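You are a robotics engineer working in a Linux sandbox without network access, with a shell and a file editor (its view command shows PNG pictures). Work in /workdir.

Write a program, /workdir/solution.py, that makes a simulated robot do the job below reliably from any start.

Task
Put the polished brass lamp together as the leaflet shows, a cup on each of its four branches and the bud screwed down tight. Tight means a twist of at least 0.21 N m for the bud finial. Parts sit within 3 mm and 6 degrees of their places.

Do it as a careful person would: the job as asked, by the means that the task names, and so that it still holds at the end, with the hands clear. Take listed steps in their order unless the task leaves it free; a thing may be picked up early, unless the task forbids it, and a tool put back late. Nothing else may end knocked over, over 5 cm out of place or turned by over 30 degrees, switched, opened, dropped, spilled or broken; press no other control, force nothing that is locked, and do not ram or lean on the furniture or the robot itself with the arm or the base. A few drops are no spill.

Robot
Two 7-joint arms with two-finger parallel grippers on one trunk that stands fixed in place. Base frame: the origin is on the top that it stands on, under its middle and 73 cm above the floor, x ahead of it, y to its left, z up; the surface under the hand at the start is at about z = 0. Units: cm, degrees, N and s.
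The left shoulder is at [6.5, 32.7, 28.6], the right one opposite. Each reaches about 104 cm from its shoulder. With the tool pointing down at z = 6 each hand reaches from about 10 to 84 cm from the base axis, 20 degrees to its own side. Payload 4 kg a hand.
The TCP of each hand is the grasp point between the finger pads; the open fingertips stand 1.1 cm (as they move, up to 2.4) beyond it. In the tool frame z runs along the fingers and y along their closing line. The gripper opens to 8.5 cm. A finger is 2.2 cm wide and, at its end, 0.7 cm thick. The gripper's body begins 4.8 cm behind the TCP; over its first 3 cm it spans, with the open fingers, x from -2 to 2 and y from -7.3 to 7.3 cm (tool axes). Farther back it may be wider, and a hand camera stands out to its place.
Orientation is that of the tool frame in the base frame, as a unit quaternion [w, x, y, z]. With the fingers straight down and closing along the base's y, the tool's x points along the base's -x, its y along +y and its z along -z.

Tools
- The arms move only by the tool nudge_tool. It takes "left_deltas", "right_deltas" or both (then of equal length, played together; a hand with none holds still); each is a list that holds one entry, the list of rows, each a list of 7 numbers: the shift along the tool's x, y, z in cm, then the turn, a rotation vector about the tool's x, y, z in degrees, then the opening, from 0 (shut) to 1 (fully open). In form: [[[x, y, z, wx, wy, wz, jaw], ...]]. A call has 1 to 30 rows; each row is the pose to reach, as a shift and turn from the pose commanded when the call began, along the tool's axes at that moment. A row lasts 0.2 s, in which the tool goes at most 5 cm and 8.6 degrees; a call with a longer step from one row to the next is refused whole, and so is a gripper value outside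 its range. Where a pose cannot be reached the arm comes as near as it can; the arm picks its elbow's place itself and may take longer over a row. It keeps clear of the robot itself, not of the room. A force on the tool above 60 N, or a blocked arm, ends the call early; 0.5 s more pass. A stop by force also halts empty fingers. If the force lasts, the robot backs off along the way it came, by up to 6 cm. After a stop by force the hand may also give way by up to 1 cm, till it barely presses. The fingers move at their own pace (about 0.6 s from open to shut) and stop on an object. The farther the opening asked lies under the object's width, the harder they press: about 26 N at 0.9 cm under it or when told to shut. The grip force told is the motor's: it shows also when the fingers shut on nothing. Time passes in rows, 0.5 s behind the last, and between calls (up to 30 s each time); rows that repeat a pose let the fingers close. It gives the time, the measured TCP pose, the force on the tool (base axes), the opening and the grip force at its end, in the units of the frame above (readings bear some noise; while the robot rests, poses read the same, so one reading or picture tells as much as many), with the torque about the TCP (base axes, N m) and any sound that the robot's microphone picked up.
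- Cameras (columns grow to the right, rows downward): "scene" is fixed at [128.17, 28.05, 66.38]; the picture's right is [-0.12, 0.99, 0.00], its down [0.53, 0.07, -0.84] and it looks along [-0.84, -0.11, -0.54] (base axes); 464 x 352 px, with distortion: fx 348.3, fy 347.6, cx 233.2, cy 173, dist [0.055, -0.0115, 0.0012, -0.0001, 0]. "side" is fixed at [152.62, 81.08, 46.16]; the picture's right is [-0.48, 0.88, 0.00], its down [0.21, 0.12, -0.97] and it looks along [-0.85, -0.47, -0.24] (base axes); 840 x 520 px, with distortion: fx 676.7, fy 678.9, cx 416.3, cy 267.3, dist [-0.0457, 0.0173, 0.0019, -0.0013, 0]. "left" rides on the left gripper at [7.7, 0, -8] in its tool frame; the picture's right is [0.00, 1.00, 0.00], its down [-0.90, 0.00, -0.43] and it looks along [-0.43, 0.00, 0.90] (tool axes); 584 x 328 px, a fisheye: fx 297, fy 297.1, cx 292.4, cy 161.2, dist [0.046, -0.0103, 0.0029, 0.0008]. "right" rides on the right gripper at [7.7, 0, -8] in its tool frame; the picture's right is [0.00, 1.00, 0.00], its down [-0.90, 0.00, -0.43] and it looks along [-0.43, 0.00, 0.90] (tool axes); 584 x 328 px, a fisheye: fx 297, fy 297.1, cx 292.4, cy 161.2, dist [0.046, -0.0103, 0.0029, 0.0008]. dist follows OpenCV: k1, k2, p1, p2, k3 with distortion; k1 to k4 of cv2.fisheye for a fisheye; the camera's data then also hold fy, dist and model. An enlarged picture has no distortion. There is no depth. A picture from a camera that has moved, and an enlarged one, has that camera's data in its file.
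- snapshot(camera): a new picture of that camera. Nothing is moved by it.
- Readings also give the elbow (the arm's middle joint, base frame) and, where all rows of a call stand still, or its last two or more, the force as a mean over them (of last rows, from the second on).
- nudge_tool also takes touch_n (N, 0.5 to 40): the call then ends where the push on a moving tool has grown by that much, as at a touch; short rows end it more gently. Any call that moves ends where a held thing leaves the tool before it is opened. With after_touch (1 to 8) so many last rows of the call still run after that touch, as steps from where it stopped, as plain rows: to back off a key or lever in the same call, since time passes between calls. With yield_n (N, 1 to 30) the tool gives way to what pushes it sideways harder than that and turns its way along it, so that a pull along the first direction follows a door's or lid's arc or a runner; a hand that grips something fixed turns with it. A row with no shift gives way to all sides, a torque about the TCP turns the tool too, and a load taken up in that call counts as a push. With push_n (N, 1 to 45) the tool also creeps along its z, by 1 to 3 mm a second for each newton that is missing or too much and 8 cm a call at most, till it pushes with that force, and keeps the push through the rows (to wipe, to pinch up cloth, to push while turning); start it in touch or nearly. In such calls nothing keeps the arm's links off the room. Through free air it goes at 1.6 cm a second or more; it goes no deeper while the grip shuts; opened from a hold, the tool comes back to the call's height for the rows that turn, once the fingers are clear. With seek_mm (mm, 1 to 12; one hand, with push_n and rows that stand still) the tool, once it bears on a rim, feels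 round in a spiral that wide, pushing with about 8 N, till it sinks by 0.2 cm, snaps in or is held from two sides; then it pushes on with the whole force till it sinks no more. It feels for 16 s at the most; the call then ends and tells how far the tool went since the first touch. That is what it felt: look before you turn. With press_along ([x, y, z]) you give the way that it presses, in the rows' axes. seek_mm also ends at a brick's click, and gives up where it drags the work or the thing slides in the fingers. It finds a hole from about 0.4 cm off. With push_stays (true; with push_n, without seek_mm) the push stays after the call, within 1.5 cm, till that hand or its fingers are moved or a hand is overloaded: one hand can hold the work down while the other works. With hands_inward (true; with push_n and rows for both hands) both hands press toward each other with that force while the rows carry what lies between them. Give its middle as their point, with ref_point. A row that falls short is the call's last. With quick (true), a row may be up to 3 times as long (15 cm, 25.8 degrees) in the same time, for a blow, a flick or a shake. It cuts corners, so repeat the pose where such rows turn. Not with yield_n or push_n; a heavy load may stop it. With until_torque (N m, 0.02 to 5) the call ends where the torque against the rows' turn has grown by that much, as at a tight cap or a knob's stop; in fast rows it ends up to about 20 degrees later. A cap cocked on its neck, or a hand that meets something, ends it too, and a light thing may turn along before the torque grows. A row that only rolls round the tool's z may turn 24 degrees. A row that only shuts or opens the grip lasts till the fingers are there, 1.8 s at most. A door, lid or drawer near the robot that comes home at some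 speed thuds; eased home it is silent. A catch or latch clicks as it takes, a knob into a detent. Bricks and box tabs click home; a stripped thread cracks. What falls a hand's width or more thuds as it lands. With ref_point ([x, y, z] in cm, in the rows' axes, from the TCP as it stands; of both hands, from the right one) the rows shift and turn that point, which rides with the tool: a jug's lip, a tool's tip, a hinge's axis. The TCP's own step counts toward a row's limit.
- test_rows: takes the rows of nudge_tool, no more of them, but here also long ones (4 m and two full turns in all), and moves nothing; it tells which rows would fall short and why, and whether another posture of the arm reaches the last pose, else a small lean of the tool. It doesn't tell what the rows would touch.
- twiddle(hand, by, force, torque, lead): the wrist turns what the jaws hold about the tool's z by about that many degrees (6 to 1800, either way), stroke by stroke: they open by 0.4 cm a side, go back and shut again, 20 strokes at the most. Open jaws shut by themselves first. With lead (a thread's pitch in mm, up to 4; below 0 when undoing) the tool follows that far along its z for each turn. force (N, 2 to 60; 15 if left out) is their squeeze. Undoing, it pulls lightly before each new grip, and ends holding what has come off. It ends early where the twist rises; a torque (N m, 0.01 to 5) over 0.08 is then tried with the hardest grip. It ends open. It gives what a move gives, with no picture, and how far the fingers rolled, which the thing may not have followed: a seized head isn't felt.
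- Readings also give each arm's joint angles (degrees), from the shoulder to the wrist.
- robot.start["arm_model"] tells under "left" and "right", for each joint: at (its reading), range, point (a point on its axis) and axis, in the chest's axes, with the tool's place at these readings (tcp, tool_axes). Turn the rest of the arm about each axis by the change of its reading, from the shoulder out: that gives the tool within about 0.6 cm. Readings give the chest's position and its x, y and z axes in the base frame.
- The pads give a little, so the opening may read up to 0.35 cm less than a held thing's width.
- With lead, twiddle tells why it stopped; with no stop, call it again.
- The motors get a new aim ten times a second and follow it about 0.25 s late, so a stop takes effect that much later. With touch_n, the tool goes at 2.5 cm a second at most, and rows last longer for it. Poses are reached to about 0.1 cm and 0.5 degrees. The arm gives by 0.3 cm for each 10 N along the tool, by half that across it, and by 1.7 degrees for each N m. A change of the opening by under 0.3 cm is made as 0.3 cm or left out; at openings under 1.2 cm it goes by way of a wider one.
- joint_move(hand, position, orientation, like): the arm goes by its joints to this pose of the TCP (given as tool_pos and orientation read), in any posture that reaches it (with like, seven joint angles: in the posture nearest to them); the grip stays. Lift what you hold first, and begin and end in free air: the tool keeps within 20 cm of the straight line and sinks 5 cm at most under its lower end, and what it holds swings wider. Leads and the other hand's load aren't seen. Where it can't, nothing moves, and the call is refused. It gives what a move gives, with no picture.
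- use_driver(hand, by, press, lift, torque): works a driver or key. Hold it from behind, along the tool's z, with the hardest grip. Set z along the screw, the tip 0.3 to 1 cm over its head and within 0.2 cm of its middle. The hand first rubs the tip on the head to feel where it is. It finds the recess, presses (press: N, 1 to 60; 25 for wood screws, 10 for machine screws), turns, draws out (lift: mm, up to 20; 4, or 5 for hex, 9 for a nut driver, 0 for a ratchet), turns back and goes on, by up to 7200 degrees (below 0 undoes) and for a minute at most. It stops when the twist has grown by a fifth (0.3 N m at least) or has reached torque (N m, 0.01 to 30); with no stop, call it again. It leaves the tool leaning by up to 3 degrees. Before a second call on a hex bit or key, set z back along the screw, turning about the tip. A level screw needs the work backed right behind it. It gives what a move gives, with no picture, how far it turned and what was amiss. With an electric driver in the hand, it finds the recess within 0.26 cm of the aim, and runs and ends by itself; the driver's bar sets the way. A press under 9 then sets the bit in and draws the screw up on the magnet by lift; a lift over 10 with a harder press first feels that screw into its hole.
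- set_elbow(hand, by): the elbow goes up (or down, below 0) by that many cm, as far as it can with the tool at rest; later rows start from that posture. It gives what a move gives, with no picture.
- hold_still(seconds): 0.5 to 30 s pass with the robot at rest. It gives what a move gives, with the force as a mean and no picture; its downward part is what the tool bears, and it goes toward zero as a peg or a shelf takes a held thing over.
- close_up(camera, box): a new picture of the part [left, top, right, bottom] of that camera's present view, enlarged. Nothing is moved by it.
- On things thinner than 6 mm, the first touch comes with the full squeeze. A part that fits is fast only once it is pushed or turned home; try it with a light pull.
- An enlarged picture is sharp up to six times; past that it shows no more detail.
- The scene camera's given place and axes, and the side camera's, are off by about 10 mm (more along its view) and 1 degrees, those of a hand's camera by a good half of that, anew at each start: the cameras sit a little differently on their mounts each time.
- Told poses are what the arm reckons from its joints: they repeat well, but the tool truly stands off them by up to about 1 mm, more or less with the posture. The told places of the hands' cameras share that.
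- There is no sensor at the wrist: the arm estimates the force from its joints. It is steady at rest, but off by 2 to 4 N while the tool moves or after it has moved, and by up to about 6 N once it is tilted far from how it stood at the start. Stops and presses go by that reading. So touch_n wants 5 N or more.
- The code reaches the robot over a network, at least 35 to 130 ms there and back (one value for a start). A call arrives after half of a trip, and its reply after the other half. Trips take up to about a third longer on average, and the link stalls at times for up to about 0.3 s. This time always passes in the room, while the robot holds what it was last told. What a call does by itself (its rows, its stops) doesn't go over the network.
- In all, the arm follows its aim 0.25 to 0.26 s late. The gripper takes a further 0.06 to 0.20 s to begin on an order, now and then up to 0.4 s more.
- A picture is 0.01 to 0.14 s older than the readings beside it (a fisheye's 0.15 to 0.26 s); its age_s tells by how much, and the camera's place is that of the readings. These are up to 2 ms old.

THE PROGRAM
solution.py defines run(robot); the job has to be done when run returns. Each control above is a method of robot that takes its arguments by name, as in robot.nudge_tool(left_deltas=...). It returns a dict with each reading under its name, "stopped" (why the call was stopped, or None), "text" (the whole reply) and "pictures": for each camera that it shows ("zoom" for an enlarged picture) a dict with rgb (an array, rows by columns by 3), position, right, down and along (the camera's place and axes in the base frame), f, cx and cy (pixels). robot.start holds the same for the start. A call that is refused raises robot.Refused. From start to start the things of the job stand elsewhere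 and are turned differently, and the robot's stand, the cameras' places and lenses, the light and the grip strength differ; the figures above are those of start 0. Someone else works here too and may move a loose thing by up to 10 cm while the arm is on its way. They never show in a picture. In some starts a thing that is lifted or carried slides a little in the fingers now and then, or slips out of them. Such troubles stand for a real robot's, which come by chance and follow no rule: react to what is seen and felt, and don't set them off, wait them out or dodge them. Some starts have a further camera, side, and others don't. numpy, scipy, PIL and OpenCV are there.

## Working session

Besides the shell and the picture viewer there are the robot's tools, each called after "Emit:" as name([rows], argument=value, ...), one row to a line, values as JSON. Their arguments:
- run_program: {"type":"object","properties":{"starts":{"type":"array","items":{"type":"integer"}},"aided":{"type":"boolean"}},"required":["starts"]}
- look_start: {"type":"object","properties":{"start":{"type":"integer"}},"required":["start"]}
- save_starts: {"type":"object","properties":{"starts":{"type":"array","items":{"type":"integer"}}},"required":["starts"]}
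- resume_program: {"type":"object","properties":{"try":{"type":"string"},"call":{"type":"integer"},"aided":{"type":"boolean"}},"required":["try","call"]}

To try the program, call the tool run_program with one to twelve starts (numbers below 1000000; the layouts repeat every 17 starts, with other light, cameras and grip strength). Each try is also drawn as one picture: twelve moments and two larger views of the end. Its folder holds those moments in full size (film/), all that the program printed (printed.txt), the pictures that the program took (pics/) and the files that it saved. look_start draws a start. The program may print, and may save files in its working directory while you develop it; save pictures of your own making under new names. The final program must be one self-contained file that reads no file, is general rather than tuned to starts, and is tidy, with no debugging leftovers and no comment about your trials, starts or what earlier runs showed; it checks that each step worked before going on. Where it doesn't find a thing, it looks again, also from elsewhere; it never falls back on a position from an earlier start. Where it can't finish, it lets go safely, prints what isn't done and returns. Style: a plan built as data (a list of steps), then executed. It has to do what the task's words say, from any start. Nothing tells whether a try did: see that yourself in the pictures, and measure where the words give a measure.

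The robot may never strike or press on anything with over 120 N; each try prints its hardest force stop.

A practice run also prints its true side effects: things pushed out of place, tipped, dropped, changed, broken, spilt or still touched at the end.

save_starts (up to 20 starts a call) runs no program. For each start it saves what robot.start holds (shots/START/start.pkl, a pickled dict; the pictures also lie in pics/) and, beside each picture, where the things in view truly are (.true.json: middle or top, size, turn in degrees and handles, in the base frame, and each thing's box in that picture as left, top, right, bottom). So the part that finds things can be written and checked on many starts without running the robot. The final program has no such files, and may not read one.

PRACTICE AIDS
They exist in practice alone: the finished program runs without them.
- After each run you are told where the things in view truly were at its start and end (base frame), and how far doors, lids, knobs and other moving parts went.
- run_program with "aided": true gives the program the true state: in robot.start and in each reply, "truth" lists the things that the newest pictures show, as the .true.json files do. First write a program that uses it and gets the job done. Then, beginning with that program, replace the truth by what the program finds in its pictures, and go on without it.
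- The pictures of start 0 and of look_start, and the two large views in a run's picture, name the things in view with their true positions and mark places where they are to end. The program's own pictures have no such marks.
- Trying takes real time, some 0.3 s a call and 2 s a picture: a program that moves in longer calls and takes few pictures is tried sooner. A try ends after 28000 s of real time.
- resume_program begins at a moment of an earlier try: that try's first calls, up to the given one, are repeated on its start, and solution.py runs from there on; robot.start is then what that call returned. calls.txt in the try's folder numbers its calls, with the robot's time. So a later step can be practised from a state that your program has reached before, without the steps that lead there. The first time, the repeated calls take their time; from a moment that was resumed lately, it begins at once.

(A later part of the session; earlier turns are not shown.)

```bash
cd /workdir; cat src/k_skills.py
```

```text
# --------------------------------------------------------------------------------------------------- skills

# The leeway of a part on the table, in the other hand or on the lamp, in the own fingers, and of what takes a part.
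LAID, ALOFT, PINCHED = (0.6, 0.6, 0.15, 3, 3, 12), (0.3, 0.3, 0.3, 4, 4, 4), (0.4, 0.05, 0.4, 1.5, 8, 1.5)
TAKING = {FOOT: (0.2, 0.2, 0.03, 0.2, 0.2, 1), HUB: (0.2, 0.2, 0.05, 0.5, 0.5, 6), BRANCH: (0.3, 0.3, 0.1, 1, 1, 3)}
SLIDING = (0.06, 0.06, 0.4, 1, 1, 2)      # of a part on its seat
HOVER = 1.8     # how high a part is held over the mouth of its seat while it is lined up


def glance(hand, thing):
    return hand.look(thing.middle, 2 * thing.shape.radius + 3)


def locate(thing, views, leeway, reaches=COARSE):
    """The pose near the expected one at which the views show a thing, or none."""
    if not views:
        return None
    hand = views[-1].hand
    screens = [*hand.scene.things(thing, *hand.scene.fixtures), hand.other.fingers]
    pose, support = fit(views, thing.shape, thing.pose, leeway, reaches, screens)
    if thing.shape is HUB and not thing.riders and leeway is not ASKEW:
        pose = by_sockets(views, pose, screens)
    log('      locate', thing.shape.name, untwist(inverse(thing.pose) @ pose).round(2), 'support %.2f' % support, 'brass %.2f' % brass_share(views[-1], thing.shape, pose, screens), pose[:3, 3], 'v', views[-1].n)  #DEV
    return pose if support > SEEN else None


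def follow(thing, views, leeway, reaches=COARSE, doubted=None):
    """Correct where a thing is; if the views do not show it there, it (or what it is part of) has to be looked for."""
    pose = locate(thing, views, leeway, reaches)
    if pose is None:
        (doubted or thing).sure = False
        raise Trouble(f"the {thing.shape.name} is not where it was")
    thing.move(pose)


def find_held(hand, views, leeway):
    """Correct how the held part sits in the fingers, also if it has slid. Tells whether the views show it."""
    part = hand.held
    screens = [*hand.scene.stand, *hand.scene.lamp] + [hand.fingers] * (views[0].hand is not hand)

    def attempt(x, z, swing, least=0.2):
        start = hand.pose @ twist((x, 0, z, 0, swing, 0)) @ hand.hold
        return fit(views, part.shape, start, np.maximum(leeway, least), COARSE, screens, hand.pose[:3, :3])

    def search(*swings):
        pose, support = best(attempt(*slid) for slid in product((0, 0.7, -0.7), (0, 0.7, -0.7), swings))
        return pose, support if support > PLAIN else support - 0.06      # a faint match may be one by chance

    pose, support = attempt(0, 0, 0, least=0)
    if support < PLAIN or not close(pose, part.pose, 0.35, 5):
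        pose, support = best([(pose, support), search(0, 14, -14)])
    if support < PLAIN:
        pose, support = best([(pose, support), search(28, -28, 44, -44)])
    log('      measure', len(views), part.shape.name, untwist(inverse(hand.pose) @ pose @ inverse(hand.hold)).round(2), 'support %.2f' % support, pose[:3, 3], 'v', views[-1].n)  #DEV
    if support > SEEN:
        part.pose, hand.hold = pose, inverse(hand.pose) @ pose
    return support > SEEN


def measure(hand):
    """Look at the held part with the hand's own camera."""
    part = hand.held
    part.sure = find_held(hand, [glance(hand, part)], PINCHED)
    if not part.sure:
        raise Trouble(f"the {part.shape.name} is not seen in the fingers")


def come_in(stance, part, leeway):
    """From behind a part, look and bring the open fingers around it. Gives the part's pose in them."""
    hand, views, tool = stance.hand, [], inverse(part.pose) @ stance.contact
    for back in (3.5, 2.5):
        views.append(glance(hand, part))
        follow(part, views, leeway)
        if leeway is LAID:
            part.pose = hand.scene.rested(part.shape, part.pose)
        part.sure = fit(views[-1:], part.shape, part.pose, ASKEW, NEAR)[1] > SEEN / 2      # it is still there
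        if not part.sure or not close(part.pose @ tool, stance.contact, 0.6, 8):
            hand.slide(stance.contact @ shift(-BACK * Z))
            raise Trouble(f"the {part.shape.name} has shifted")
        hand.slide(part.pose @ tool @ shift(-back * Z))
    if not hand.slide(part.pose @ tool, 0.3, touch_n=8):
        part.sure = False
        hand.slide(hand.aim @ shift(-BACK * Z), 1.5)
        raise Trouble(f"the fingers met something on their way to the {part.shape.name}")
    return inverse(tool)


def grasp(stance, part, leeway):
    hand, hold = stance.hand, come_in(stance, part, leeway)
    hand.set_fingers(0)
    hand.grip = stance.grip
    if abs(hand.width - stance.grip.width) > min(0.45, stance.grip.width / 2):
        part.sure = False
        release(hand)
        raise Trouble(f"the fingers missed the {part.shape.name}")
    hand.held, hand.hold = part, hold


def release(hand):
    """Let go and draw back along the fingers."""
    hand.held = None
    hand.set_fingers(hand.grip.opening)
    hand.slide(hand.aim @ shift(-BACK * Z), 1.5)


def get_behind(stance):
    stance.hand.other.park()
    stance.hand.prepare(stance.grip.opening)
    if not stance.hand.travel(stance.outer):
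        raise Trouble(f"the {stance.hand.side} arm has no way to its grip")


def take(stance, part):
    get_behind(stance)
    grasp(stance, part, LAID)
    stance.hand.slide(shift(RISE * Z) @ stance.hand.aim, 1.0)
    measure(stance.hand)


def at_lamp(hands, part, choice, rise):
    """Get behind a part that is on the lamp, for one of these grips. Gives the stance."""
    options = [stance for hand in hands
               for stance in islice(Reach(hand, alike(part.shape, part.pose), choice, rise, part).nearest(), 1)]
    if not options:
        raise Trouble(f"the {part.shape.name} cannot be gripped on the lamp")
    stance = min(options, key=lambda stance: stance.cost)
    get_behind(stance)
    return stance


def take_off(hands, part, seat):
    """Lift a part that has stuck above its seat off the lamp again."""
    rise = seat.rise - seat.offset(part.pose)[1]
    stance = at_lamp(hands, part, [grip for grip in grips(part.shape) if grip.final], rise)
    grasp(stance, part, ALOFT)
    stance.hand.slide(shift(rise * Z) @ stance.hand.aim, 0.5)


def lower(hand, level, marks, touch=6, wiggle=0):
    """Lead the held part straight down past a level till it touches, slowly about the marked heights above it."""
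    start, poses = hand.aim @ hand.hold, []
    height = start[2, 3] - level
    while height > -0.8:
        height -= 0.1 if any(-0.9 < height - mark < 0.6 for mark in marks) else 0.45
        sway = turn(wiggle * bearing(60 * len(poses), 90))
        poses.append(shift((level + height - start[2, 3]) * Z) @ start @ sway @ inverse(hand.hold))
    hand.glide(poses, touch_n=touch)


def set_down(hand, ways):
    """Leave the held part in a free place, in one of these ways of resting. Tells whether there was one."""
    part, (poses, costs) = hand.held, rests(hand.scene, hand.held, ways)
    stance = len(poses) and hand.reach(Reach(hand, poses, [hand.as_held], RISE).nearest(costs), "upper")
    if not stance:
        return False
    with suppress(Trouble):
        measure(hand)
        hand.slide(shift(2 * Z) @ stance.pose @ inverse(hand.hold))
    lower(hand, stance.pose[2, 3], [0])
    release(hand)
    follow(part, [glance(hand, part)], LAID)
    return True


def put_away(hand):
    """Leave the held part on the table, resting as steadily as the grip allows."""
    shape = hand.held.shape
    if not any(set_down(hand, [way]) for way in resting(shape)[:3]):
        raise Trouble(f"there is no place for the {shape.name}")


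def hand_over(giver, seat):
    """Pass the held part to the other hand, in a grip that suits the seat. Tells whether that worked."""
    taker, part = giver.other, giver.held
    for posture, stance in islice(meetings(giver, seat), 3):
        taker.park()
        if not giver.travel(posture):
            continue
        measure(giver)
        giver.slide(stance.pose @ inverse(giver.hold))
        taker.prepare(stance.grip.opening)
        if taker.travel(stance.outer):
            try:
                grasp(stance, part, ALOFT)
            except Trouble as trouble:
                print(trouble)
                continue
            release(giver)
            giver.park()
            measure(taker)
            return True
    taker.park()
    for grip in grips(part.shape):
        grip.cost += 3 * (grip.width == giver.grip.width)
    return False


def onlookers(stance, seat):
    """The hands that watch a part go onto its seat, each in its place: the free one from two sides, or the holder."""
    hand, watcher, spheres = stance.hand, stance.hand.other, hand_spheres(stance.grip.opening)
    path = np.array([stance.contact @ shift(-BACK * Z), *(shift(up * Z) @ stance.contact for up in range(0, 18, 4))])
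    claimed = Balls(np.concatenate([*placed(path, spheres), hand.arm.links(stance.outer)]), 3)
    hovering, target = (shift((seat.depth + HOVER) * Z) @ pose for pose in (stance.contact, seat.pose))
    target, screens = target[:3, 3], [Balls(placed(hovering, spheres), 0)]
    watcher.prepare(OPEN)
    tools = np.concatenate([viewpoints(watcher, target, slants, distance, (0, 30, -30), screens)
                            for slants, distance in (((50, 62, 74), 25), ((42, 62), 34))])
    rays = (tools @ watcher.camera)[:, :3, 3] - target
    end_on = ramp(abs(unit(rays * (1, 1, 0)) @ seat.base.pose[:3, 0]), 0.75, 0.95) * (seat.base.shape is BRANCH)
    drawbacks = np.linalg.norm(rays, axis=1) / 3 + 5 * end_on
    likeness = 3 * ramp(parallax(watcher, tools, target, (hovering @ hand.camera)[:3, 3]), 70, 20)
    for _ in range(2):
        if watcher.visit(tools, drawbacks + likeness, [claimed]):
            yield watcher
            angles = parallax(watcher, tools, target, watcher.eye)
            likeness = np.where(angles > 35, 6 * ramp(angles, 70, 35), np.inf)
    yield hand


def whole_lamp(hand):
    return hand.look(apply(hand.scene.lamp[0].pose, 12 * Z), 28)


def register(views, base, reaches=NEAR):
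    """Correct the pose of views from one place so that they show a thing of the lamp where it is reckoned to be."""
    seen = locate(base, views, ASKEW, reaches)
    for view in views if seen is not None else []:
        view.told = base.pose @ inverse(seen) @ view.told
    return views


def sight_seat(views, seat, reaches):
    """Correct where the thing that takes a part is; where the views show too little of it, go by the whole crown."""
    pose, watcher = locate(seat.base, views, TAKING[seat.base.shape], reaches), views[0].hand
    if pose is not None:
        seat.base.move(pose)
    elif seat.base.shape is not FOOT and not watcher.held:
        follow_crown(views, watcher.scene)


def line_up(stance, seat):
    """Bring the held part down to just above its seat and see exactly how the two stand. Gives an onlooker."""
    hand, part, scene, eyes = stance.hand, stance.hand.held, stance.hand.scene, onlookers(stance, seat)
    measure(hand)
    eye = next(eyes)
    sights = [[whole_lamp(eye)]]
    follow(scene.lamp[0], sights[0], FLAT, WIDE[2:] + NEAR)
    sight_seat(sights[0], seat, COARSE)
    if not Reach(hand, [seat.matched(part.pose)], [hand.as_held], seat.rise).feasible():
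        raise Trouble(f"the {part.shape.name} or the lamp has shifted")
    hand.slide(shift((seat.depth + HOVER) * Z) @ seat.matched(part.pose) @ inverse(hand.hold))
    measure(hand)
    sights[0].append(eye.look(part.pose[:3, 3], 12))
    sights += [[whole_lamp(second), second.look(part.pose[:3, 3], 12)] for second in islice(eyes, 1)]
    sight_seat([view for views in sights for view in register(views, scene.column(), COARSE[1:])], seat, NEAR)
    find_held(hand, [register(views, seat.base)[-1] for views in sights], ALOFT)
    if angle(part.pose[:3, 2], Z) > 8:
        raise Trouble(f"the {part.shape.name} has turned in the fingers")
    return eye


def is_down(part, seat, eye, height):
    """Whether an onlooker, or else the hand that holds it, sees the part upright and so near above its seat."""
    pose = locate(part, register([whole_lamp(eye)], seat.base), SLIDING)
    if pose is None and eye.other.held:
        measure(eye.other)
        pose = part.pose
    log('      home?', pose is not None and np.round(seat.offset(pose), 2))  #DEV
    if pose is None or angle(pose[:3, 2], Z) > 5:
        return False
    beside, above = seat.offset(pose)
    return beside < 0.6 and -0.4 < above < height


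def insert(hand, seat, eye):
    """Lower the held part home from above its seat, feeling for the way in if it stands on the rim."""
    part, goal = hand.held, seat.matched(hand.held.pose)

    def height():
        return seat.offset(part.pose)[1]

    for aside in (0 * X, *(0.2 * bearing(azimuth, 90) for azimuth in (0, 180, 60, 240, 120, 300))):
        hand.settle(shift(aside + (seat.depth + 0.7) * Z) @ goal)
        lower(hand, goal[2, 3], [seat.depth, 0])
        log('      short %.2f' % height())  #DEV
        if height() < seat.depth - (0.7 if part.shape is BRANCH else 0.3):
            break
    else:
        hand.scene.lamp[0].sure = False
        raise Trouble(f"the {part.shape.name} did not find its way in")
    for touch, wiggle in ((12, 0), (12, 1), (16, 1.5)):
        if height() < seat.near + 0.3 and is_down(part, seat, eye, seat.near):
            return
        lower(hand, goal[2, 3], [height(), 0], touch, wiggle)
        measure(hand)
        log('      pushed %.2f' % height())  #DEV
        if angle(part.pose[:3, 2], Z) > 5:
            raise Trouble(f"the {part.shape.name} has turned in the fingers")
    if not is_down(part, seat, eye, seat.near):
        raise Trouble(f"the {part.shape.name} did not go home")


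def put_on(hand, seat):
    """Put the held part on its seat and let go. Tells whether the grip allows it."""
    part, foot, seating = hand.held, hand.scene.lamp[0], seat.reach(hand, [hand.as_held])
    square_to_post = np.cos(4 * np.radians(angle(seating.poses[:, :3, 0], foot.pose[:3, 3] * (1, 1, 0)))) + 1
    hand.other.park()
    stance = hand.reach(seating.nearest(3 * square_to_post * (part.shape is HUB)), "upper")
    if not stance:
        return False
    try:
        eye = line_up(stance, seat)
        insert(hand, seat, eye)
    except Trouble:
        hand.slide(shift((seat.rise - seat.offset(part.pose)[1]) * Z) @ hand.aim if hand.held
                   else hand.aim @ shift(-BACK * Z), 0.5)
        raise
    release(hand)
    part.pose = seat.matched(part.pose)
    part.sure = is_down(part, seat, eye, HOME)
    hand.other.park()
    if not part.sure:
        raise Trouble(f"the {part.shape.name} is not seen on its seat")
    return True


def screw_down(hands, bud, torque):
    """Turn the bud from above till it stands firm against more than the torque. Tells whether it did."""
    upright = [grip for grip in grips(BUD) if grip.tool[2, 2] < -0.999 and abs(grip.tool[0, 3]) < 0.1]
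    stance = at_lamp(hands, bud, [grip for grip in upright if grip.width > 3], 0)
    hand, firm = stance.hand, False
    come_in(stance, bud, ALOFT)
    hand.grip = stance.grip
    for margin in (1.45, 1.45, 1.45, 1.45, 1.45, 1.3, 1.3, 1.2, 1.2):       # less, should the fingers slip
        rolled, stopped = hand.twiddle(1800, margin * torque)
        if firm := stopped and rolled < 20:
            hand.twiddle(10, 1.8 * torque)
            break
    hand.opening = stance.grip.opening
    hand.slide(hand.aim @ shift(-BACK * Z), 1.5)
    return firm
```

```bash
cd /workdir; tail -n 330 runs/031_start204/calls.txt | cut -c1-170 | head -n 140; ls runs/031_start204/pics | wc -l; ls runs/031_start204/pics | tail -5
```

```text
523 1185.7 s close_up
524 1186.8 s nudge_tool
525 1187.9 s hold_still
526 1188.0 s close_up
527 1188.9 s nudge_tool
528 1191.3 s nudge_tool
529 1193.2 s nudge_tool
530 1195.4 s nudge_tool
531 1196.5 s hold_still
532 1196.6 s close_up
533 1199.4 s joint_move
534 1200.5 s hold_still
535 1200.6 s close_up
536 1203.7 s joint_move
537 1206.5 s joint_move
538 1207.7 s hold_still
539 1207.8 s close_up
540 1209.1 s nudge_tool
541 1210.2 s hold_still
542 1210.3 s close_up
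543 1210.5 s close_up
544 1214.4 s joint_move
545 1215.7 s joint_move
546 1216.8 s hold_still
547 1216.9 s close_up
548 1217.0 s close_up
549 1218.5 s nudge_tool
550 1222.8 s nudge_tool
551 1222.9 s close_up
552 1224.2 s nudge_tool
553 1226.0 s nudge_tool
554 1226.1 s close_up
555 1231.9 s joint_move
556 1240.4 s joint_move
557 1241.5 s hold_still
558 1241.6 s close_up
559 1242.7 s nudge_tool
560 1243.8 s hold_still
561 1243.9 s close_up
562 1244.8 s nudge_tool
563 1247.2 s nudge_tool
564 1249.3 s nudge_tool
565 1251.5 s nudge_tool
566 1252.7 s hold_still
567 1252.8 s close_up
568 1255.1 s joint_move
569 1256.2 s hold_still
570 1256.4 s close_up
571 1260.0 s joint_move
572 1263.3 s joint_move
573 1264.4 s hold_still
574 1264.5 s close_up
575 1265.9 s nudge_tool
576 1267.0 s hold_still
577 1267.2 s close_up
578 1267.3 s close_up
579 1269.2 s joint_move
580 1272.2 s joint_move
581 1276.5 s joint_move
582 1277.7 s hold_still
583 1277.8 s close_up
584 1277.9 s close_up
585 1279.3 s nudge_tool
586 1283.7 s nudge_tool
587 1283.8 s close_up
588 1285.0 s nudge_tool
589 1286.8 s nudge_tool
590 1287.0 s close_up
591 1291.7 s joint_move
592 1296.5 s joint_move
593 1302.9 s joint_move
594 1304.0 s hold_still
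595 1304.1 s close_up
596 1305.2 s nudge_tool
597 1306.3 s hold_still
598 1306.4 s close_up
599 1307.3 s nudge_tool
600 1309.7 s nudge_tool
601 1311.1 s nudge_tool
602 1313.3 s nudge_tool
603 1314.4 s hold_still
604 1314.5 s close_up
605 1317.7 s joint_move
606 1318.9 s joint_move
607 1320.0 s hold_still
608 1320.2 s close_up
609 1324.4 s joint_move
610 1327.4 s joint_move
611 1328.5 s hold_still
612 1328.6 s close_up
613 1330.0 s nudge_tool
614 1331.1 s hold_still
615 1331.2 s close_up
616 1331.3 s close_up
617 1331.5 s close_up
618 1331.7 s close_up
619 1333.0 s nudge_tool
620 1337.2 s nudge_tool
621 1337.3 s close_up
622 1338.6 s nudge_tool
623 1340.4 s nudge_tool
624 1340.5 s close_up
625 1343.7 s joint_move
626 1346.8 s joint_move
627 1350.6 s joint_move
628 1354.5 s joint_move
629 1355.6 s hold_still
630 1355.8 s close_up
631 1356.8 s nudge_tool
632 1357.9 s hold_still
633 1358.1 s close_up
634 1359.0 s nudge_tool
635 1361.4 s nudge_tool
636 1363.3 s nudge_tool
637 1365.5 s nudge_tool
638 1366.6 s hold_still
639 1366.7 s close_up
640 1368.5 s joint_move
641 1369.9 s nudge_tool
642 1371.4 s nudge_tool
643 1374.3 s joint_move
644 1375.4 s hold_still
645 1375.5 s close_up
646 1379.9 s joint_move
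647 1384.3 s joint_move
648 1385.4 s hold_still
649 1385.5 s close_up
650 1388.3 s joint_move
651 1389.4 s hold_still
652 1389.5 s close_up
653 1393.2 s joint_move
654 1396.8 s joint_move
655 1397.9 s hold_still
656 1398.0 s close_up
657 1401.9 s joint_move
658 1404.1 s joint_move
659 1405.5 s nudge_tool
660 1410.3 s joint_move
661 1415.1 s joint_move
662 1416.2 s hold_still
488
899_zoom.png
902_zoom.json
902_zoom.png
908_zoom.json
908_zoom.png
```

View /workdir/runs/031_start204/film.png

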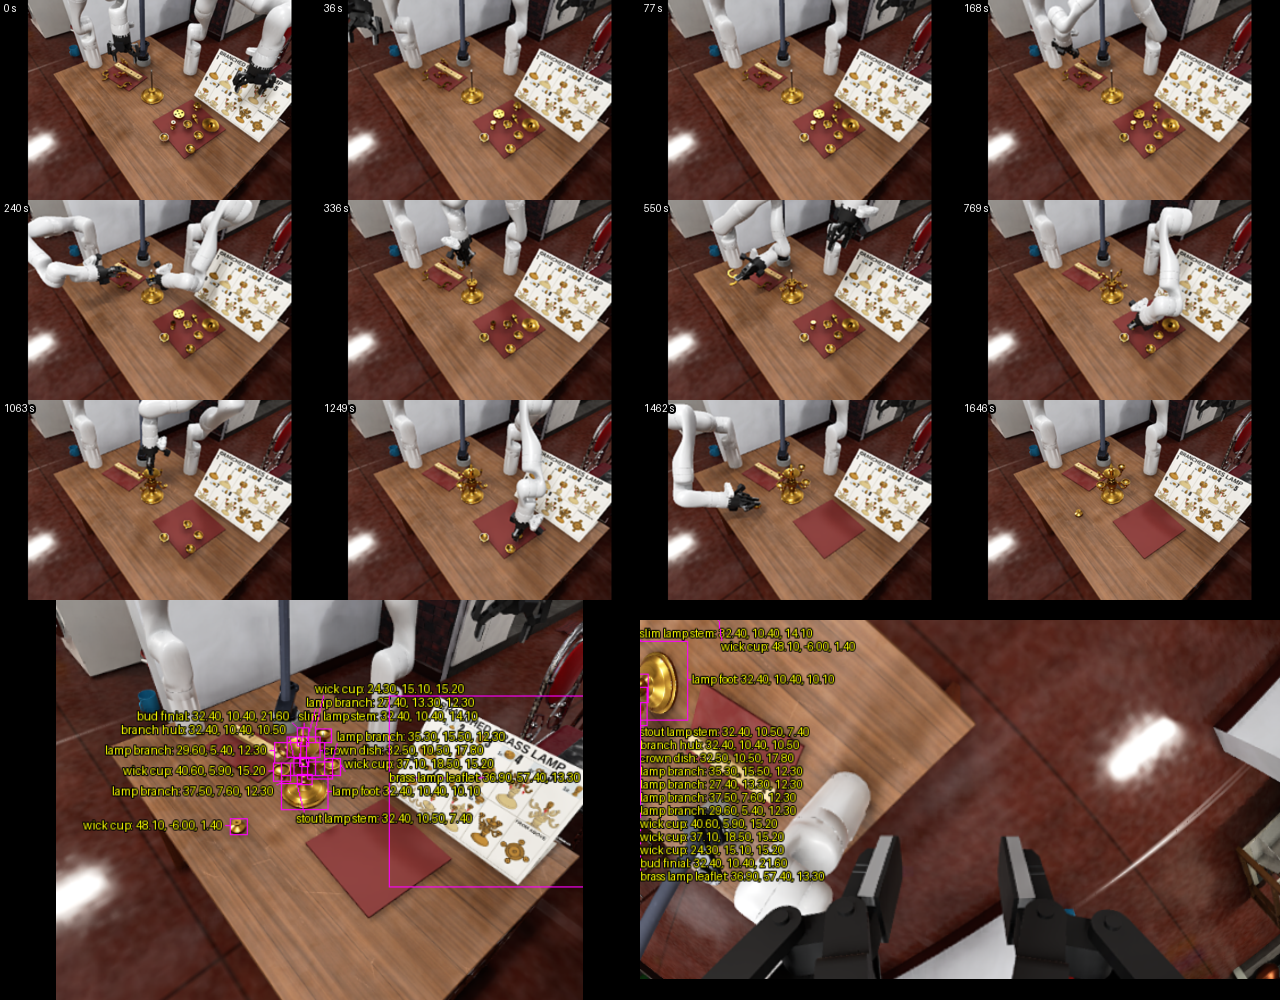

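```bash
cd /workdir; cat w/dev.py w/devtail.py w/build.sh w/resume.sh w/e11.py
```

```text
import sys, pickle, time, glob, json, os
os.chdir('/workdir')
_src=''.join(open(f).read() for f in sorted(glob.glob('/workdir/src/[a-z]_*.py')))
open('/workdir/w/_all.py','w').write(_src); exec(compile(_src,'/workdir/w/_all.py','exec'))
np.set_printoptions(suppress=True,linewidth=200,precision=3)
class Stub:
    def __init__(s,camera,width=8.5): s.camera=camera; s.mount=np.eye(4); s.width=width; s.gains=np.ones(3)
def mkview(p,hand):
    hand.width=p['w']; v=View(p,hand); v.p=p; return v
def oldlog(n):
    L=pickle.load(open(f'/workdir/runs/009_start{n}/log.pkl','rb')); S=[p for p in L if p['tag']=='station']
    hands={p['side']:Stub(inverse(p['T'])@told_camera(p)) for p in S}
    return [mkview(stitched([S[k+j] for j in (0,3,4,7,1,2,5,6)]),hands[S[k]['side']]) for k in range(0,len(S),8)],hands
def pp(pose): return '(%.2f %.2f %.2f) yaw %.1f tilt %.1f'%(*pose[:3,3],np.degrees(np.arctan2(pose[1,0],pose[0,0])),angle(pose[:3,2],Z))
def draw(view,items,scale=1,crop=None,im=None):
    if im is None: im=view.rgb[:,:,::-1].copy()
    box=(0,0,*view.size)
    if crop:
        sh,pose=items[0]; c=view.pixels(apply(pose,sh.middle)); r=crop*view.f/apply(inverse(view.pose)@pose,sh.middle)[2]; box=(c[0]-r,c[1]-r,2*r,2*r)
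    k=scale/box[2] if scale>10 else scale
    M=np.array([[k,0,-box[0]*k],[0,k,-box[1]*k]],float); im=cv2.warpAffine(im,M,(int(round(box[2]*k)),int(round(box[3]*k))),flags=cv2.INTER_CUBIC)
    for sh,pose in items:
        pr=Probe(view,sh,inverse(view.pose)@pose,.12,[view.fingers])
        if not pr.count: continue
        pl,tr=pr.match(np.zeros(pr.count),.03)
        for a,t in zip(pr.at,tr): cv2.circle(im,tuple(np.int32((a-box[:2])*k*16)),14,(0,255,0) if t>.2 else (255,0,255),-1,cv2.LINE_AA,4)
    return im
def tile(ims,cols,name='w/m.png'):
    h=max(i.shape[0] for i in ims); w=max(i.shape[1] for i in ims)
    ims=[cv2.copyMakeBorder(i,0,h-i.shape[0],0,w-i.shape[1],0) for i in ims]; ims+=[ims[0]*0]*(-len(ims)%cols)
    cv2.imwrite(name,np.vstack([np.hstack(ims[k:k+cols]) for k in range(0,len(ims),cols)]))
def calib(views,things,hands,rounds=((1.5,1,.6),COARSE)):
    # things: [(shape,pose,leeway)]
    for reaches in rounds:
        def sights(x):
            x=x.reshape(-1,6); m={h:h.mount@twist(y) for h,y in zip(hands,x)}; P=[p@twist(y) for (s,p,l),y in zip(things,x[len(hands):])]
            return [(v,s,inverse(v.told@m[v.hand])@P[k],()) for k,(s,p,l) in enumerate(things) for v in views if v.holds(v.pixels(apply(p,s.middle)),-100)]
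        x,sup=adjust(sights,[1,1,1,1.5,1.5,1.5]*len(hands)+[a for t in things for a in t[2]],reaches); x=x.reshape(-1,6)
        for h,y in zip(hands,x): h.mount=h.mount@twist(y)
        things=[(s,p@twist(y),l) for (s,p,l),y in zip(things,x[len(hands):])]
    return things,sup
def reshape(sightings,piece,reach=.2):
    # least-squares shifts of a piece's corners; sightings: (view,shape,pose)
    O=piece.profile if isinstance(piece,Lathe) else piece.section; n=len(O.corners); rows=[];rhs=[];ws=[]
    for v,sh,pose in sightings:
        rel=inverse(v.pose)@pose; pr=Probe(v,sh,rel,reach,[v.fingers])
        if not pr.count: continue
        pl,tr=pr.match(np.zeros(pr.count),reach*.4); P=apply(piece.back,pr.points)
        if isinstance(piece,Lathe): q=np.c_[np.hypot(P[:,0],P[:,1]),P[:,2]]; e1=unit(P*[1,1,0]); ok=np.ones(len(P),bool)
        else: q=P[:,[0,2]]; e1=P*0+X; ok=abs(P[:,1])<piece.half+1e-6
        s=np.clip(np.einsum('nkj,kj->nk',q[:,None]-O.corners,O.sides)/np.maximum((O.sides**2).sum(1),1e-9),0,1); d=np.linalg.norm(q[:,None]-O.corners-s[...,None]*O.sides,axis=2)
        k=d.argmin(1); s=s[np.arange(len(k)),k]; ok&=d.min(1)<1e-3
        def J(e): return np.sum((v.project(apply(rel,pr.points+1e-3*e@piece.pose[:3,:3].T))-pr.at)*pr.across,1)*pr.pixel/1e-3
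        j1,j2,j3=J(e1),J(P*0+Z),J(np.sign(P[:,1:2])*Y)
        for i in np.flatnonzero(ok):
            r=np.zeros(2*n+1); r[2*k[i]:2*k[i]+2]+=(1-s[i])*np.array([j1[i],j2[i]]); k2=(k[i]+1)%n; r[2*k2:2*k2+2]+=s[i]*np.array([j1[i],j2[i]])
            if isinstance(piece,Prism): r[-1]=j3[i]
            rows.append(r); rhs.append(pl[i]); ws.append(tr[i]/(tr[i]+.25))
    Jm,b,w=map(np.array,(rows,rhs,ws)); x=np.zeros(2*n+1)
    for it in range(15):
        ww=w/(1+((Jm@x-b)/.025)**2); N=(Jm.T*ww)@Jm; x=np.linalg.solve(N+np.eye(2*n+1)*.5,Jm.T@(ww*b))
    for c,d,m in zip(O.corners,x[:-1].reshape(-1,2),np.diag(N)[:-1].reshape(-1,2)): print('  ',c,'->',(c+d).round(3),m.round())
    if isinstance(piece,Prism): print('   thickness',2*(piece.half+x[-1]))
    return O.corners+x[:-1].reshape(-1,2)

def truth(n):
    out={}
    for f in sorted(glob.glob(f'/workdir/shots/{n}/pics/*.true.json')):
        for x in json.load(open(f))['things']: out[x['name'],tuple(x['centre'])]=x
    return list(out.values())
import types
def fake(n):
    s=pickle.load(open(f'/workdir/shots/{n}/start.pkl','rb')); rb=types.SimpleNamespace(start=s); sc=Scene(); L,R=Hand(rb,'left',sc),Hand(rb,'right',sc); L.other,R.other=R,L
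    return sc,L,R
def teleport(h,q): h.posture=q; h.aim=h.pose=h.arm.forward(q)[1]
SHAPES={s.name:s for s in (FOOT,STOUT,HUB,SLIM,DISH,BUD,CUP,BRANCH,LEAFLET,PARTS_BOARD,BRANCH_BOARD,POST,ARM_BASE)}
def _stream(f):
    f=open(f,'rb')
    while f.peek(1): yield pickle.load(f)
def readlog(d): return [p for f in sorted(glob.glob(f'/workdir/runs/{d}/log*.pkl')) for p in pickle.load(open(f,'rb'))]+[p for f in sorted(glob.glob(f'/workdir/runs/{d}/log*.pks')) for p in _stream(f)]
def logview(p,hand=None):
    if hand is None: hand=Stub(p['camera']); hand.mount=p["mount"]; hand.side=p["side"]; hand.gains=p.get("gains",np.ones(3))
    return mkview(dict(p,rgb=cv2.imdecode(p['png'],1)[:,:,::-1].copy()),hand)
def surveylog(d):
    L=readlog(d); hands={p['side']:Stub(p['camera']) for p in L}
    return [logview(p,hands[p['side']]) for p in L if p['tag'] in('station','foot')],hands
def calibrated(n):
    C=pickle.load(open('w/cal11.pkl','rb'))[n]; V,hands=surveylog(f'011_start{n}')
    for s,h in hands.items(): h.mount=C[0][s]; h.side=s
    return V,hands,[Thing(SHAPES[k],p) for k,p in C[1]]
DBG=lambda *a: None
TN={'stout lamp stem':STOUT,'branch hub':HUB,'slim lamp stem':SLIM,'crown dish':DISH,'lamp branch':BRANCH,'wick cup':CUP,'bud finial':BUD}
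def scene_of(V,F):
    sc=Scene(); pl=Overhead(V[:6]); [pl.clear(f) for f in F]; sc.table=pl.table(); sc.lamp=F[:1]; sc.fixtures=F[1:]; sc.floor=.12; return sc
def compare(n,P):
    out=[]; left=list(P)
    for x in truth(n):
        if x['name'] in TN:
            c=[p for p in left if p.shape is TN[x['name']]]
            if not c: out.append('MISSING '+x['name']+str(x['centre'])); continue
            p=min(c,key=lambda p:np.linalg.norm(p.middle-x['centre'])); d=np.linalg.norm(p.middle-x['centre']); dt=angle(p.pose[:3,2],Z)-x['tilt']
            if d<3: left.remove(p)
            if d>.4 or abs(dt)>6: out.append('%s %s d %.1f tilt %.0f/%d'%(x['name'],x['centre'],d,dt+x['tilt'],x['tilt']))
    return out+['EXTRA %s %s'%(p.shape.name,p.middle.round(1)) for p in left]
def world(n):
    sc,L,R=fake(n); C=pickle.load(open('w/cal11.pkl','rb'))[n]; F=[Thing(SHAPES[k],p) for k,p in C[1]]
    F[1].berth=.3; F[2].berth=F[3].berth=GRAZE; sc.lamp=F[:1]; sc.fixtures=F[1:]; sc.floor=GRAZE
    sc.loose=[Thing(SHAPES[k],sc.rested(SHAPES[k],p)) for k,p in pickle.load(open(f'w/parts{n}.pkl','rb'))]
    for h in (L,R): teleport(h,h.home)
    return sc,L,R
def log(*a): print(*a)
def _pp(p): return '(%.2f %.2f %.2f) z[%.2f %.2f %.2f] x[%.2f %.2f %.2f]'%(*p[:3,3],*p[:3,2],*p[:3,0])
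def offline(run,call):
    # the job at a checkpoint, with the arms where the trace last had them
    import re
    g=globals(); src=open('/workdir/w/devtail.py').read(); exec(src[src.index('_SH='):src.index('def _job')],g)
    st=pickle.load(open(f'runs/{run}/ckpt.pkl','rb'))[call]; rb=types.SimpleNamespace(start=pickle.load(open('shots/0/start.pkl','rb')),Refused=KeyError,n=0)
    job=_restore(rb,st)
    for h,d in zip(job.hands,st['hands']):
        q=[l for l in open(f'runs/{run}/trace.txt') if re.match(r'   #\d+ \S+ joint '+h.side[0],l) and int(l.split()[0][1:])<=call][-1]
        q=np.array(eval(re.search(r'q (\[.*?\])',q).group(1)),float); o,s=h.arm.solve(h.aim[None]); h.posture=d.get('posture',o[0][abs(o[0]-q).sum(1).argmin()]); h.pose=h.aim; h.width=h.grip.width if h.held else h.opening
    return job
def survey22(n,perturb=None):
    # the views of run 022 with fresh mounts; perturb: (true mounts, new true mounts) by side
    L=readlog(f'022_start{n}'); hands={p['side']:Stub(p['camera']) for p in L}; V=[]
    for s,h in hands.items(): h.side=s
    for p in L:
        if not np.allclose(p['mount'],np.eye(4)): break
        V.append(logview(p,hands[p['side']]))
    return V,[hands['left'],hands['right']]
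def truefoot(n): return np.array([x for x in truth(n%17) if x['name']=='lamp foot'][0]['centre'][:2])
def viewsupport(v,shape,pose,reach=.12):
    pr=Probe(v,shape,inverse(v.pose)@pose,reach,[v.fingers])
    return pr.match(np.zeros(pr.count),.2*reach)[1].mean() if pr.count>12 else np.nan
QUIET=[0]
def log(*a): QUIET[0] or print(*a)
# ---- development logging (not part of the final program)
import pickle as _pk, time as _tm
np.set_printoptions(suppress=True, linewidth=200, precision=2)
_F=open('trace.txt','w',buffering=1)
def log(*a): _F.write(' '.join(map(str,a))+'\n')
_LOG=[]; _T0=_tm.time(); TAG=['']
_vi=View.__init__
def _vinit(self,picture,hand):
    _vi(self,picture,hand); self.n=len(_LOG); _LOG.append(0)
    _store(dict({k:v for k,v in picture.items() if k!='rgb'},png=cv2.imencode('.jpg',picture['rgb'][:,:,::-1],[cv2.IMWRITE_JPEG_QUALITY,98,cv2.IMWRITE_JPEG_SAMPLING_FACTOR,cv2.IMWRITE_JPEG_SAMPLING_FACTOR_444])[1],side=hand.side,gains=hand.gains,w=hand.width,T=hand.pose,q=hand.posture,camera=hand.camera,mount=hand.mount,tag=TAG[0],
        things=[(t.shape.name,t.pose) for t in hand.scene.things()],held=hand.held and (hand.held.shape.name,hand.hold)))
View.__init__=_vinit
def _store(d):
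    with open('log%d.pks'%((len(_LOG)-1)//100),'ab') as f: _pk.dump(d,f)
def _save(): pass
def _pp(p): return '(%.2f %.2f %.2f) z[%.2f %.2f %.2f] x[%.2f %.2f %.2f]'%(*p[:3,3],*p[:3,2],*p[:3,0])
class _Robot:
    def __init__(s,r): s._r=r; s.start=r.start; s.Refused=r.Refused; s.n=0
    def __getattr__(s,name):
        f=getattr(s._r,name)
        def g(**kw):
            s.n+=1
            try: r=f(**kw)
            except Exception as e:
                log('   #%d'%s.n,name,'REFUSED',e,{k:np.round(v,1).tolist() if isinstance(v,list) and name=='joint_move' else '' for k,v in kw.items()}); raise
            if name not in('close_up','snapshot','hold_still','test_rows'):
                side=kw.get('hand') or ('left' if 'left_deltas' in kw else 'right'); o={k:v for k,v in kw.items() if k not in('hand','position','orientation','like') and 'deltas' not in k}
                extra=np.round(kw[side+'_deltas'][0][-1],2).tolist() if name=='nudge_tool' else ''
                if name=='joint_move': extra='q %s dq %.0f'%(np.round(r[side+'_joint angles']).astype(int).tolist(),abs(np.array(r[side+'_joint angles'])-kw['like']).max())
                known=('clock','left','right','chest'); rest=' | '.join(l for l in r['text'].split('\n') if l and not l.startswith(known))
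                log('   #%d %.0fs/%.0f'%(s.n,r['clock'],_tm.time()-_T0),name[:5],side[0],extra,o or '','->',r[side+'_tool_pos'],'F',r[side+'_wrist_force'],'w',r[side+'_grip_width'],rest.replace('the commanded pose now lies on the row\'s line, as far along as the tool got','').replace('the force on the tool changed by as much as was asked','TOUCH')[:500])
            s.last=r; return r
        return g
_SH={s.name:s for s in (FOOT,STOUT,HUB,SLIM,DISH,BUD,CUP,BRANCH,LEAFLET,PARTS_BOARD,BRANCH_BOARD)}
_CK={}; _RESUME=None
def _checkpoint(job):
    if not job.built: return
    sc=job.scene; allt=sc.fixtures+sc.lamp+sc.loose; ix=lambda t: None if t is None else allt.index(t)
    gi=lambda h: h.held and grips(h.held.shape).index(h.grip)
    st=dict(things=[(t.shape.name,t.pose,t.berth,[ix(r) for r in t.riders],t.sure) for t in allt],counts=(len(sc.fixtures),len(sc.lamp)),table=sc.table.corners,floor=sc.floor,
        built={k:ix(t) for k,t in job.built.items()},failed=job.failed,
        hands=[dict(lens={k:v for k,v in h.lens.items() if k!='rgb'},size=h.lens['rgb'].shape,held=ix(h.held),grip=gi(h),**{k:getattr(h,k) for k in ('camera','mount','gains','aim','opening','hold','posture')}) for h in job.hands])
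    n=job.hands[0].robot.n; _CK[n]=st; log('CHECKPOINT',n); _pk.dump(_CK,open('ckpt.pkl','wb'))
def _restore(robot,st):
    robot.start=dict(robot.start,pictures={s:dict(h['lens'],rgb=np.zeros(h['size'],np.uint8)) for s,h in zip(('left','right'),st['hands'])})
    job=Job(robot); sc=job.scene; allt=[Thing(_SH[n],p,b,[],su) for n,p,b,r,su in st['things']]
    for t,e in zip(allt,st['things']): t.riders=[allt[k] for k in e[3]]
    a,b=st['counts']; sc.fixtures,sc.lamp,sc.loose=allt[:a],allt[a:a+b],allt[a+b:]; sc.table=Outline(st['table']); sc.floor=st['floor']
    job.built={k:allt[i] for k,i in st['built'].items()}; job.failed=st['failed']
    for h,d in zip(job.hands,st['hands']):
        for k in ('camera','mount','aim','opening','hold'): setattr(h,k,d[k])
        h.gains=d.get('gains',np.ones(3))
        if d['held'] is not None: h.held=allt[d['held']]; h.grip=grips(h.held.shape)[d['grip']]
    return job
def _job(robot):
    robot=_Robot(robot)
    if _RESUME is None: return robot,Job(robot)
    import base64
    n,st=_pk.loads(base64.b64decode(_RESUME)); robot.n=n
    r=robot._r.hold_still(seconds=.5); robot.n+=1; robot.start=r
    return robot,_restore(robot,st)
def brass_share(view, shape, pose, screens):
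    eye=view.pose[:3,3]; pts=apply(pose,shape.skin[::4]); at=view.pixels(pts); keep=view.holds(at,2)
    for sh,p in [(view.fingers[0],view.pose@view.fingers[1]),*((t.shape,t.pose) for t in screens)]:
        b=inverse(p); keep[keep]=~sh.hides(apply(b,pts[keep]),apply(b,eye),.05)
    return view.sample(at[keep][None])[...,3].mean()/255 if keep.any() else 0
def hook(*a): pass
def hook2(*a): pass
#!/bin/bash
# build.sh [experiment file]: development build with logging; build.sh final: the final program
cd /workdir
if [ "$1" == final ]; then cat src/[a-z]_*.py | grep -v '#DEV$' > solution.py; else cat src/[a-z]_*.py w/devtail.py $1 > solution.py; fi
python -c "import ast;ast.parse(open('/workdir/solution.py').read())" && wc -l solution.py
#!/bin/bash
# resume.sh experiment run call
cd /workdir; w/build.sh $1
python - <<PY
import pickle,base64
ck=pickle.load(open('runs/$2/ckpt.pkl','rb')); print(list(ck))
open('solution.py','a').write('\n_RESUME=%r\n'%base64.b64encode(pickle.dumps(($3,ck[$3]))))
PY
import traceback
def print(*a): log('PRINT',*a)
def devrun(robot,last=99):
    robot,job=_job(robot)
    try:
        for _ in range(len(PLAN)+8):
            if not job.left_to_do() or PLAN.index(job.left_to_do()[0])>=last: break
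            step=job.left_to_do()[0]; TAG[0]=step.name; log('STEP',step.name); job.do(step); _save()
            if step is PLAN[0]: log('found',[(p.shape.name,p.middle.round(1).tolist(),round(angle(p.pose[:3,2],Z)),p.sure) for p in job.scene.loose])
        log('ALL DONE' if not job.left_to_do() else 'NOT DONE')
    except Exception:
        log(traceback.format_exc()[-1500:])
    try: job.withdraw()
    except Exception: log(traceback.format_exc()[-1500:])
    _save(); log('real',_tm.time()-_T0,'cpu',_tm.process_time(),'MB',__import__('resource').getrusage(0).ru_maxrss//1024)
def run(robot): devrun(robot)
```

```bash
cd /workdir; tail -n 225 runs/031_start204/calls.txt | awk '{printf "%s:%s ", $1, substr($4,1,5)} END {print ""}'; ls runs/031_start204/pics | grep png | tail -n 60 | tr '\n' ' '; cat runs/031_start204/pics/908_zoom.json
```

```text
628:joint 629:hold_ 630:close 631:nudge 632:hold_ 633:close 634:nudge 635:nudge 636:nudge 637:nudge 638:hold_ 639:close 640:joint 641:nudge 642:nudge 643:joint 644:hold_ 645:close 646:joint 647:joint 648:hold_ 649:close 650:joint 651:hold_ 652:close 653:joint 654:joint 655:hold_ 656:close 657:joint 658:joint 659:nudge 660:joint 661:joint 662:hold_ 663:close 664:nudge 665:hold_ 666:close 667:nudge 668:nudge 669:nudge 670:nudge 671:hold_ 672:close 673:joint 674:hold_ 675:close 676:nudge 677:nudge 678:nudge 679:nudge 680:hold_ 681:close 682:joint 683:joint 684:joint 685:hold_ 686:close 687:nudge 688:hold_ 689:close 690:nudge 691:nudge 692:nudge 693:nudge 694:hold_ 695:close 696:joint 697:hold_ 698:close 699:nudge 700:nudge 701:nudge 702:nudge 703:hold_ 704:close 705:joint 706:hold_ 707:close 708:nudge 709:hold_ 710:close 711:nudge 712:nudge 713:nudge 714:nudge 715:hold_ 716:close 717:joint 718:hold_ 719:close 720:nudge 721:nudge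 722:nudge 723:nudge 724:hold_ 725:close 726:joint 727:hold_ 728:close 729:nudge 730:hold_ 731:close 732:nudge 733:nudge 734:nudge 735:nudge 736:hold_ 737:close 738:joint 739:hold_ 740:close 741:nudge 742:nudge 743:nudge 744:nudge 745:hold_ 746:close 747:joint 748:hold_ 749:close 750:nudge 751:hold_ 752:close 753:nudge 754:nudge 755:nudge 756:nudge 757:hold_ 758:close 759:joint 760:hold_ 761:close 762:nudge 763:nudge 764:nudge 765:nudge 766:hold_ 767:close 768:joint 769:hold_ 770:close 771:nudge 772:hold_ 773:close 774:nudge 775:nudge 776:nudge 777:nudge 778:hold_ 779:close 780:joint 781:hold_ 782:close 783:nudge 784:nudge 785:nudge 786:nudge 787:hold_ 788:close 789:joint 790:hold_ 791:close 792:nudge 793:hold_ 794:close 795:nudge 796:nudge 797:nudge 798:nudge 799:hold_ 800:close 801:joint 802:hold_ 803:close 804:nudge 805:nudge 806:nudge 807:nudge 808:hold_ 809:close 810:joint 811:hold_ 812:close 813:nudge 814:hold_ 815:close 816:nudge 817:nudge 818:nudge 819:nudge 820:hold_ 821:close 822:joint 823:hold_ 824:close 825:nudge 826:nudge 827:nudge 828:nudge 829:hold_ 830:close 831:joint 832:hold_ 833:close 834:nudge 835:hold_ 836:close 837:nudge 838:nudge 839:nudge 840:nudge 841:hold_ 842:close 843:joint 844:hold_ 845:close 846:nudge 847:nudge 848:nudge 849:nudge 850:hold_ 851:close 852:joint 
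661_zoom.png 665_zoom.png 668_zoom.png 669_zoom.png 670_zoom.png 671_zoom.png 674_zoom.png 677_zoom.png 683_zoom.png 686_zoom.png 692_zoom.png 698_zoom.png 702_zoom.png 706_zoom.png 710_zoom.png 717_zoom.png 720_zoom.png 726_zoom.png 729_zoom.png 735_zoom.png 740_zoom.png 743_zoom.png 749_zoom.png 753_zoom.png 759_zoom.png 762_zoom.png 765_zoom.png 771_zoom.png 774_zoom.png 780_zoom.png 783_zoom.png 786_zoom.png 792_zoom.png 795_zoom.png 801_zoom.png 804_zoom.png 807_zoom.png 813_zoom.png 816_zoom.png 823_zoom.png 826_zoom.png 829_zoom.png 835_zoom.png 838_zoom.png 844_zoom.png 847_zoom.png 850_zoom.png 856_zoom.png 859_zoom.png 865_zoom.png 868_zoom.png 871_zoom.png 877_zoom.png 880_zoom.png 886_zoom.png 889_zoom.png 893_zoom.png 899_zoom.png 902_zoom.png 908_zoom.png {"position": [53.17, -15.28, 18.23], "right": [0.874, 0.4859, -0.0025], "down": [0.3974, -0.7177, -0.5718], "along": [-0.2797, 0.4987, -0.8203], "f": 1417.7, "cx": 326.7, "cy": 245.3, "age_s": 0.222}
```

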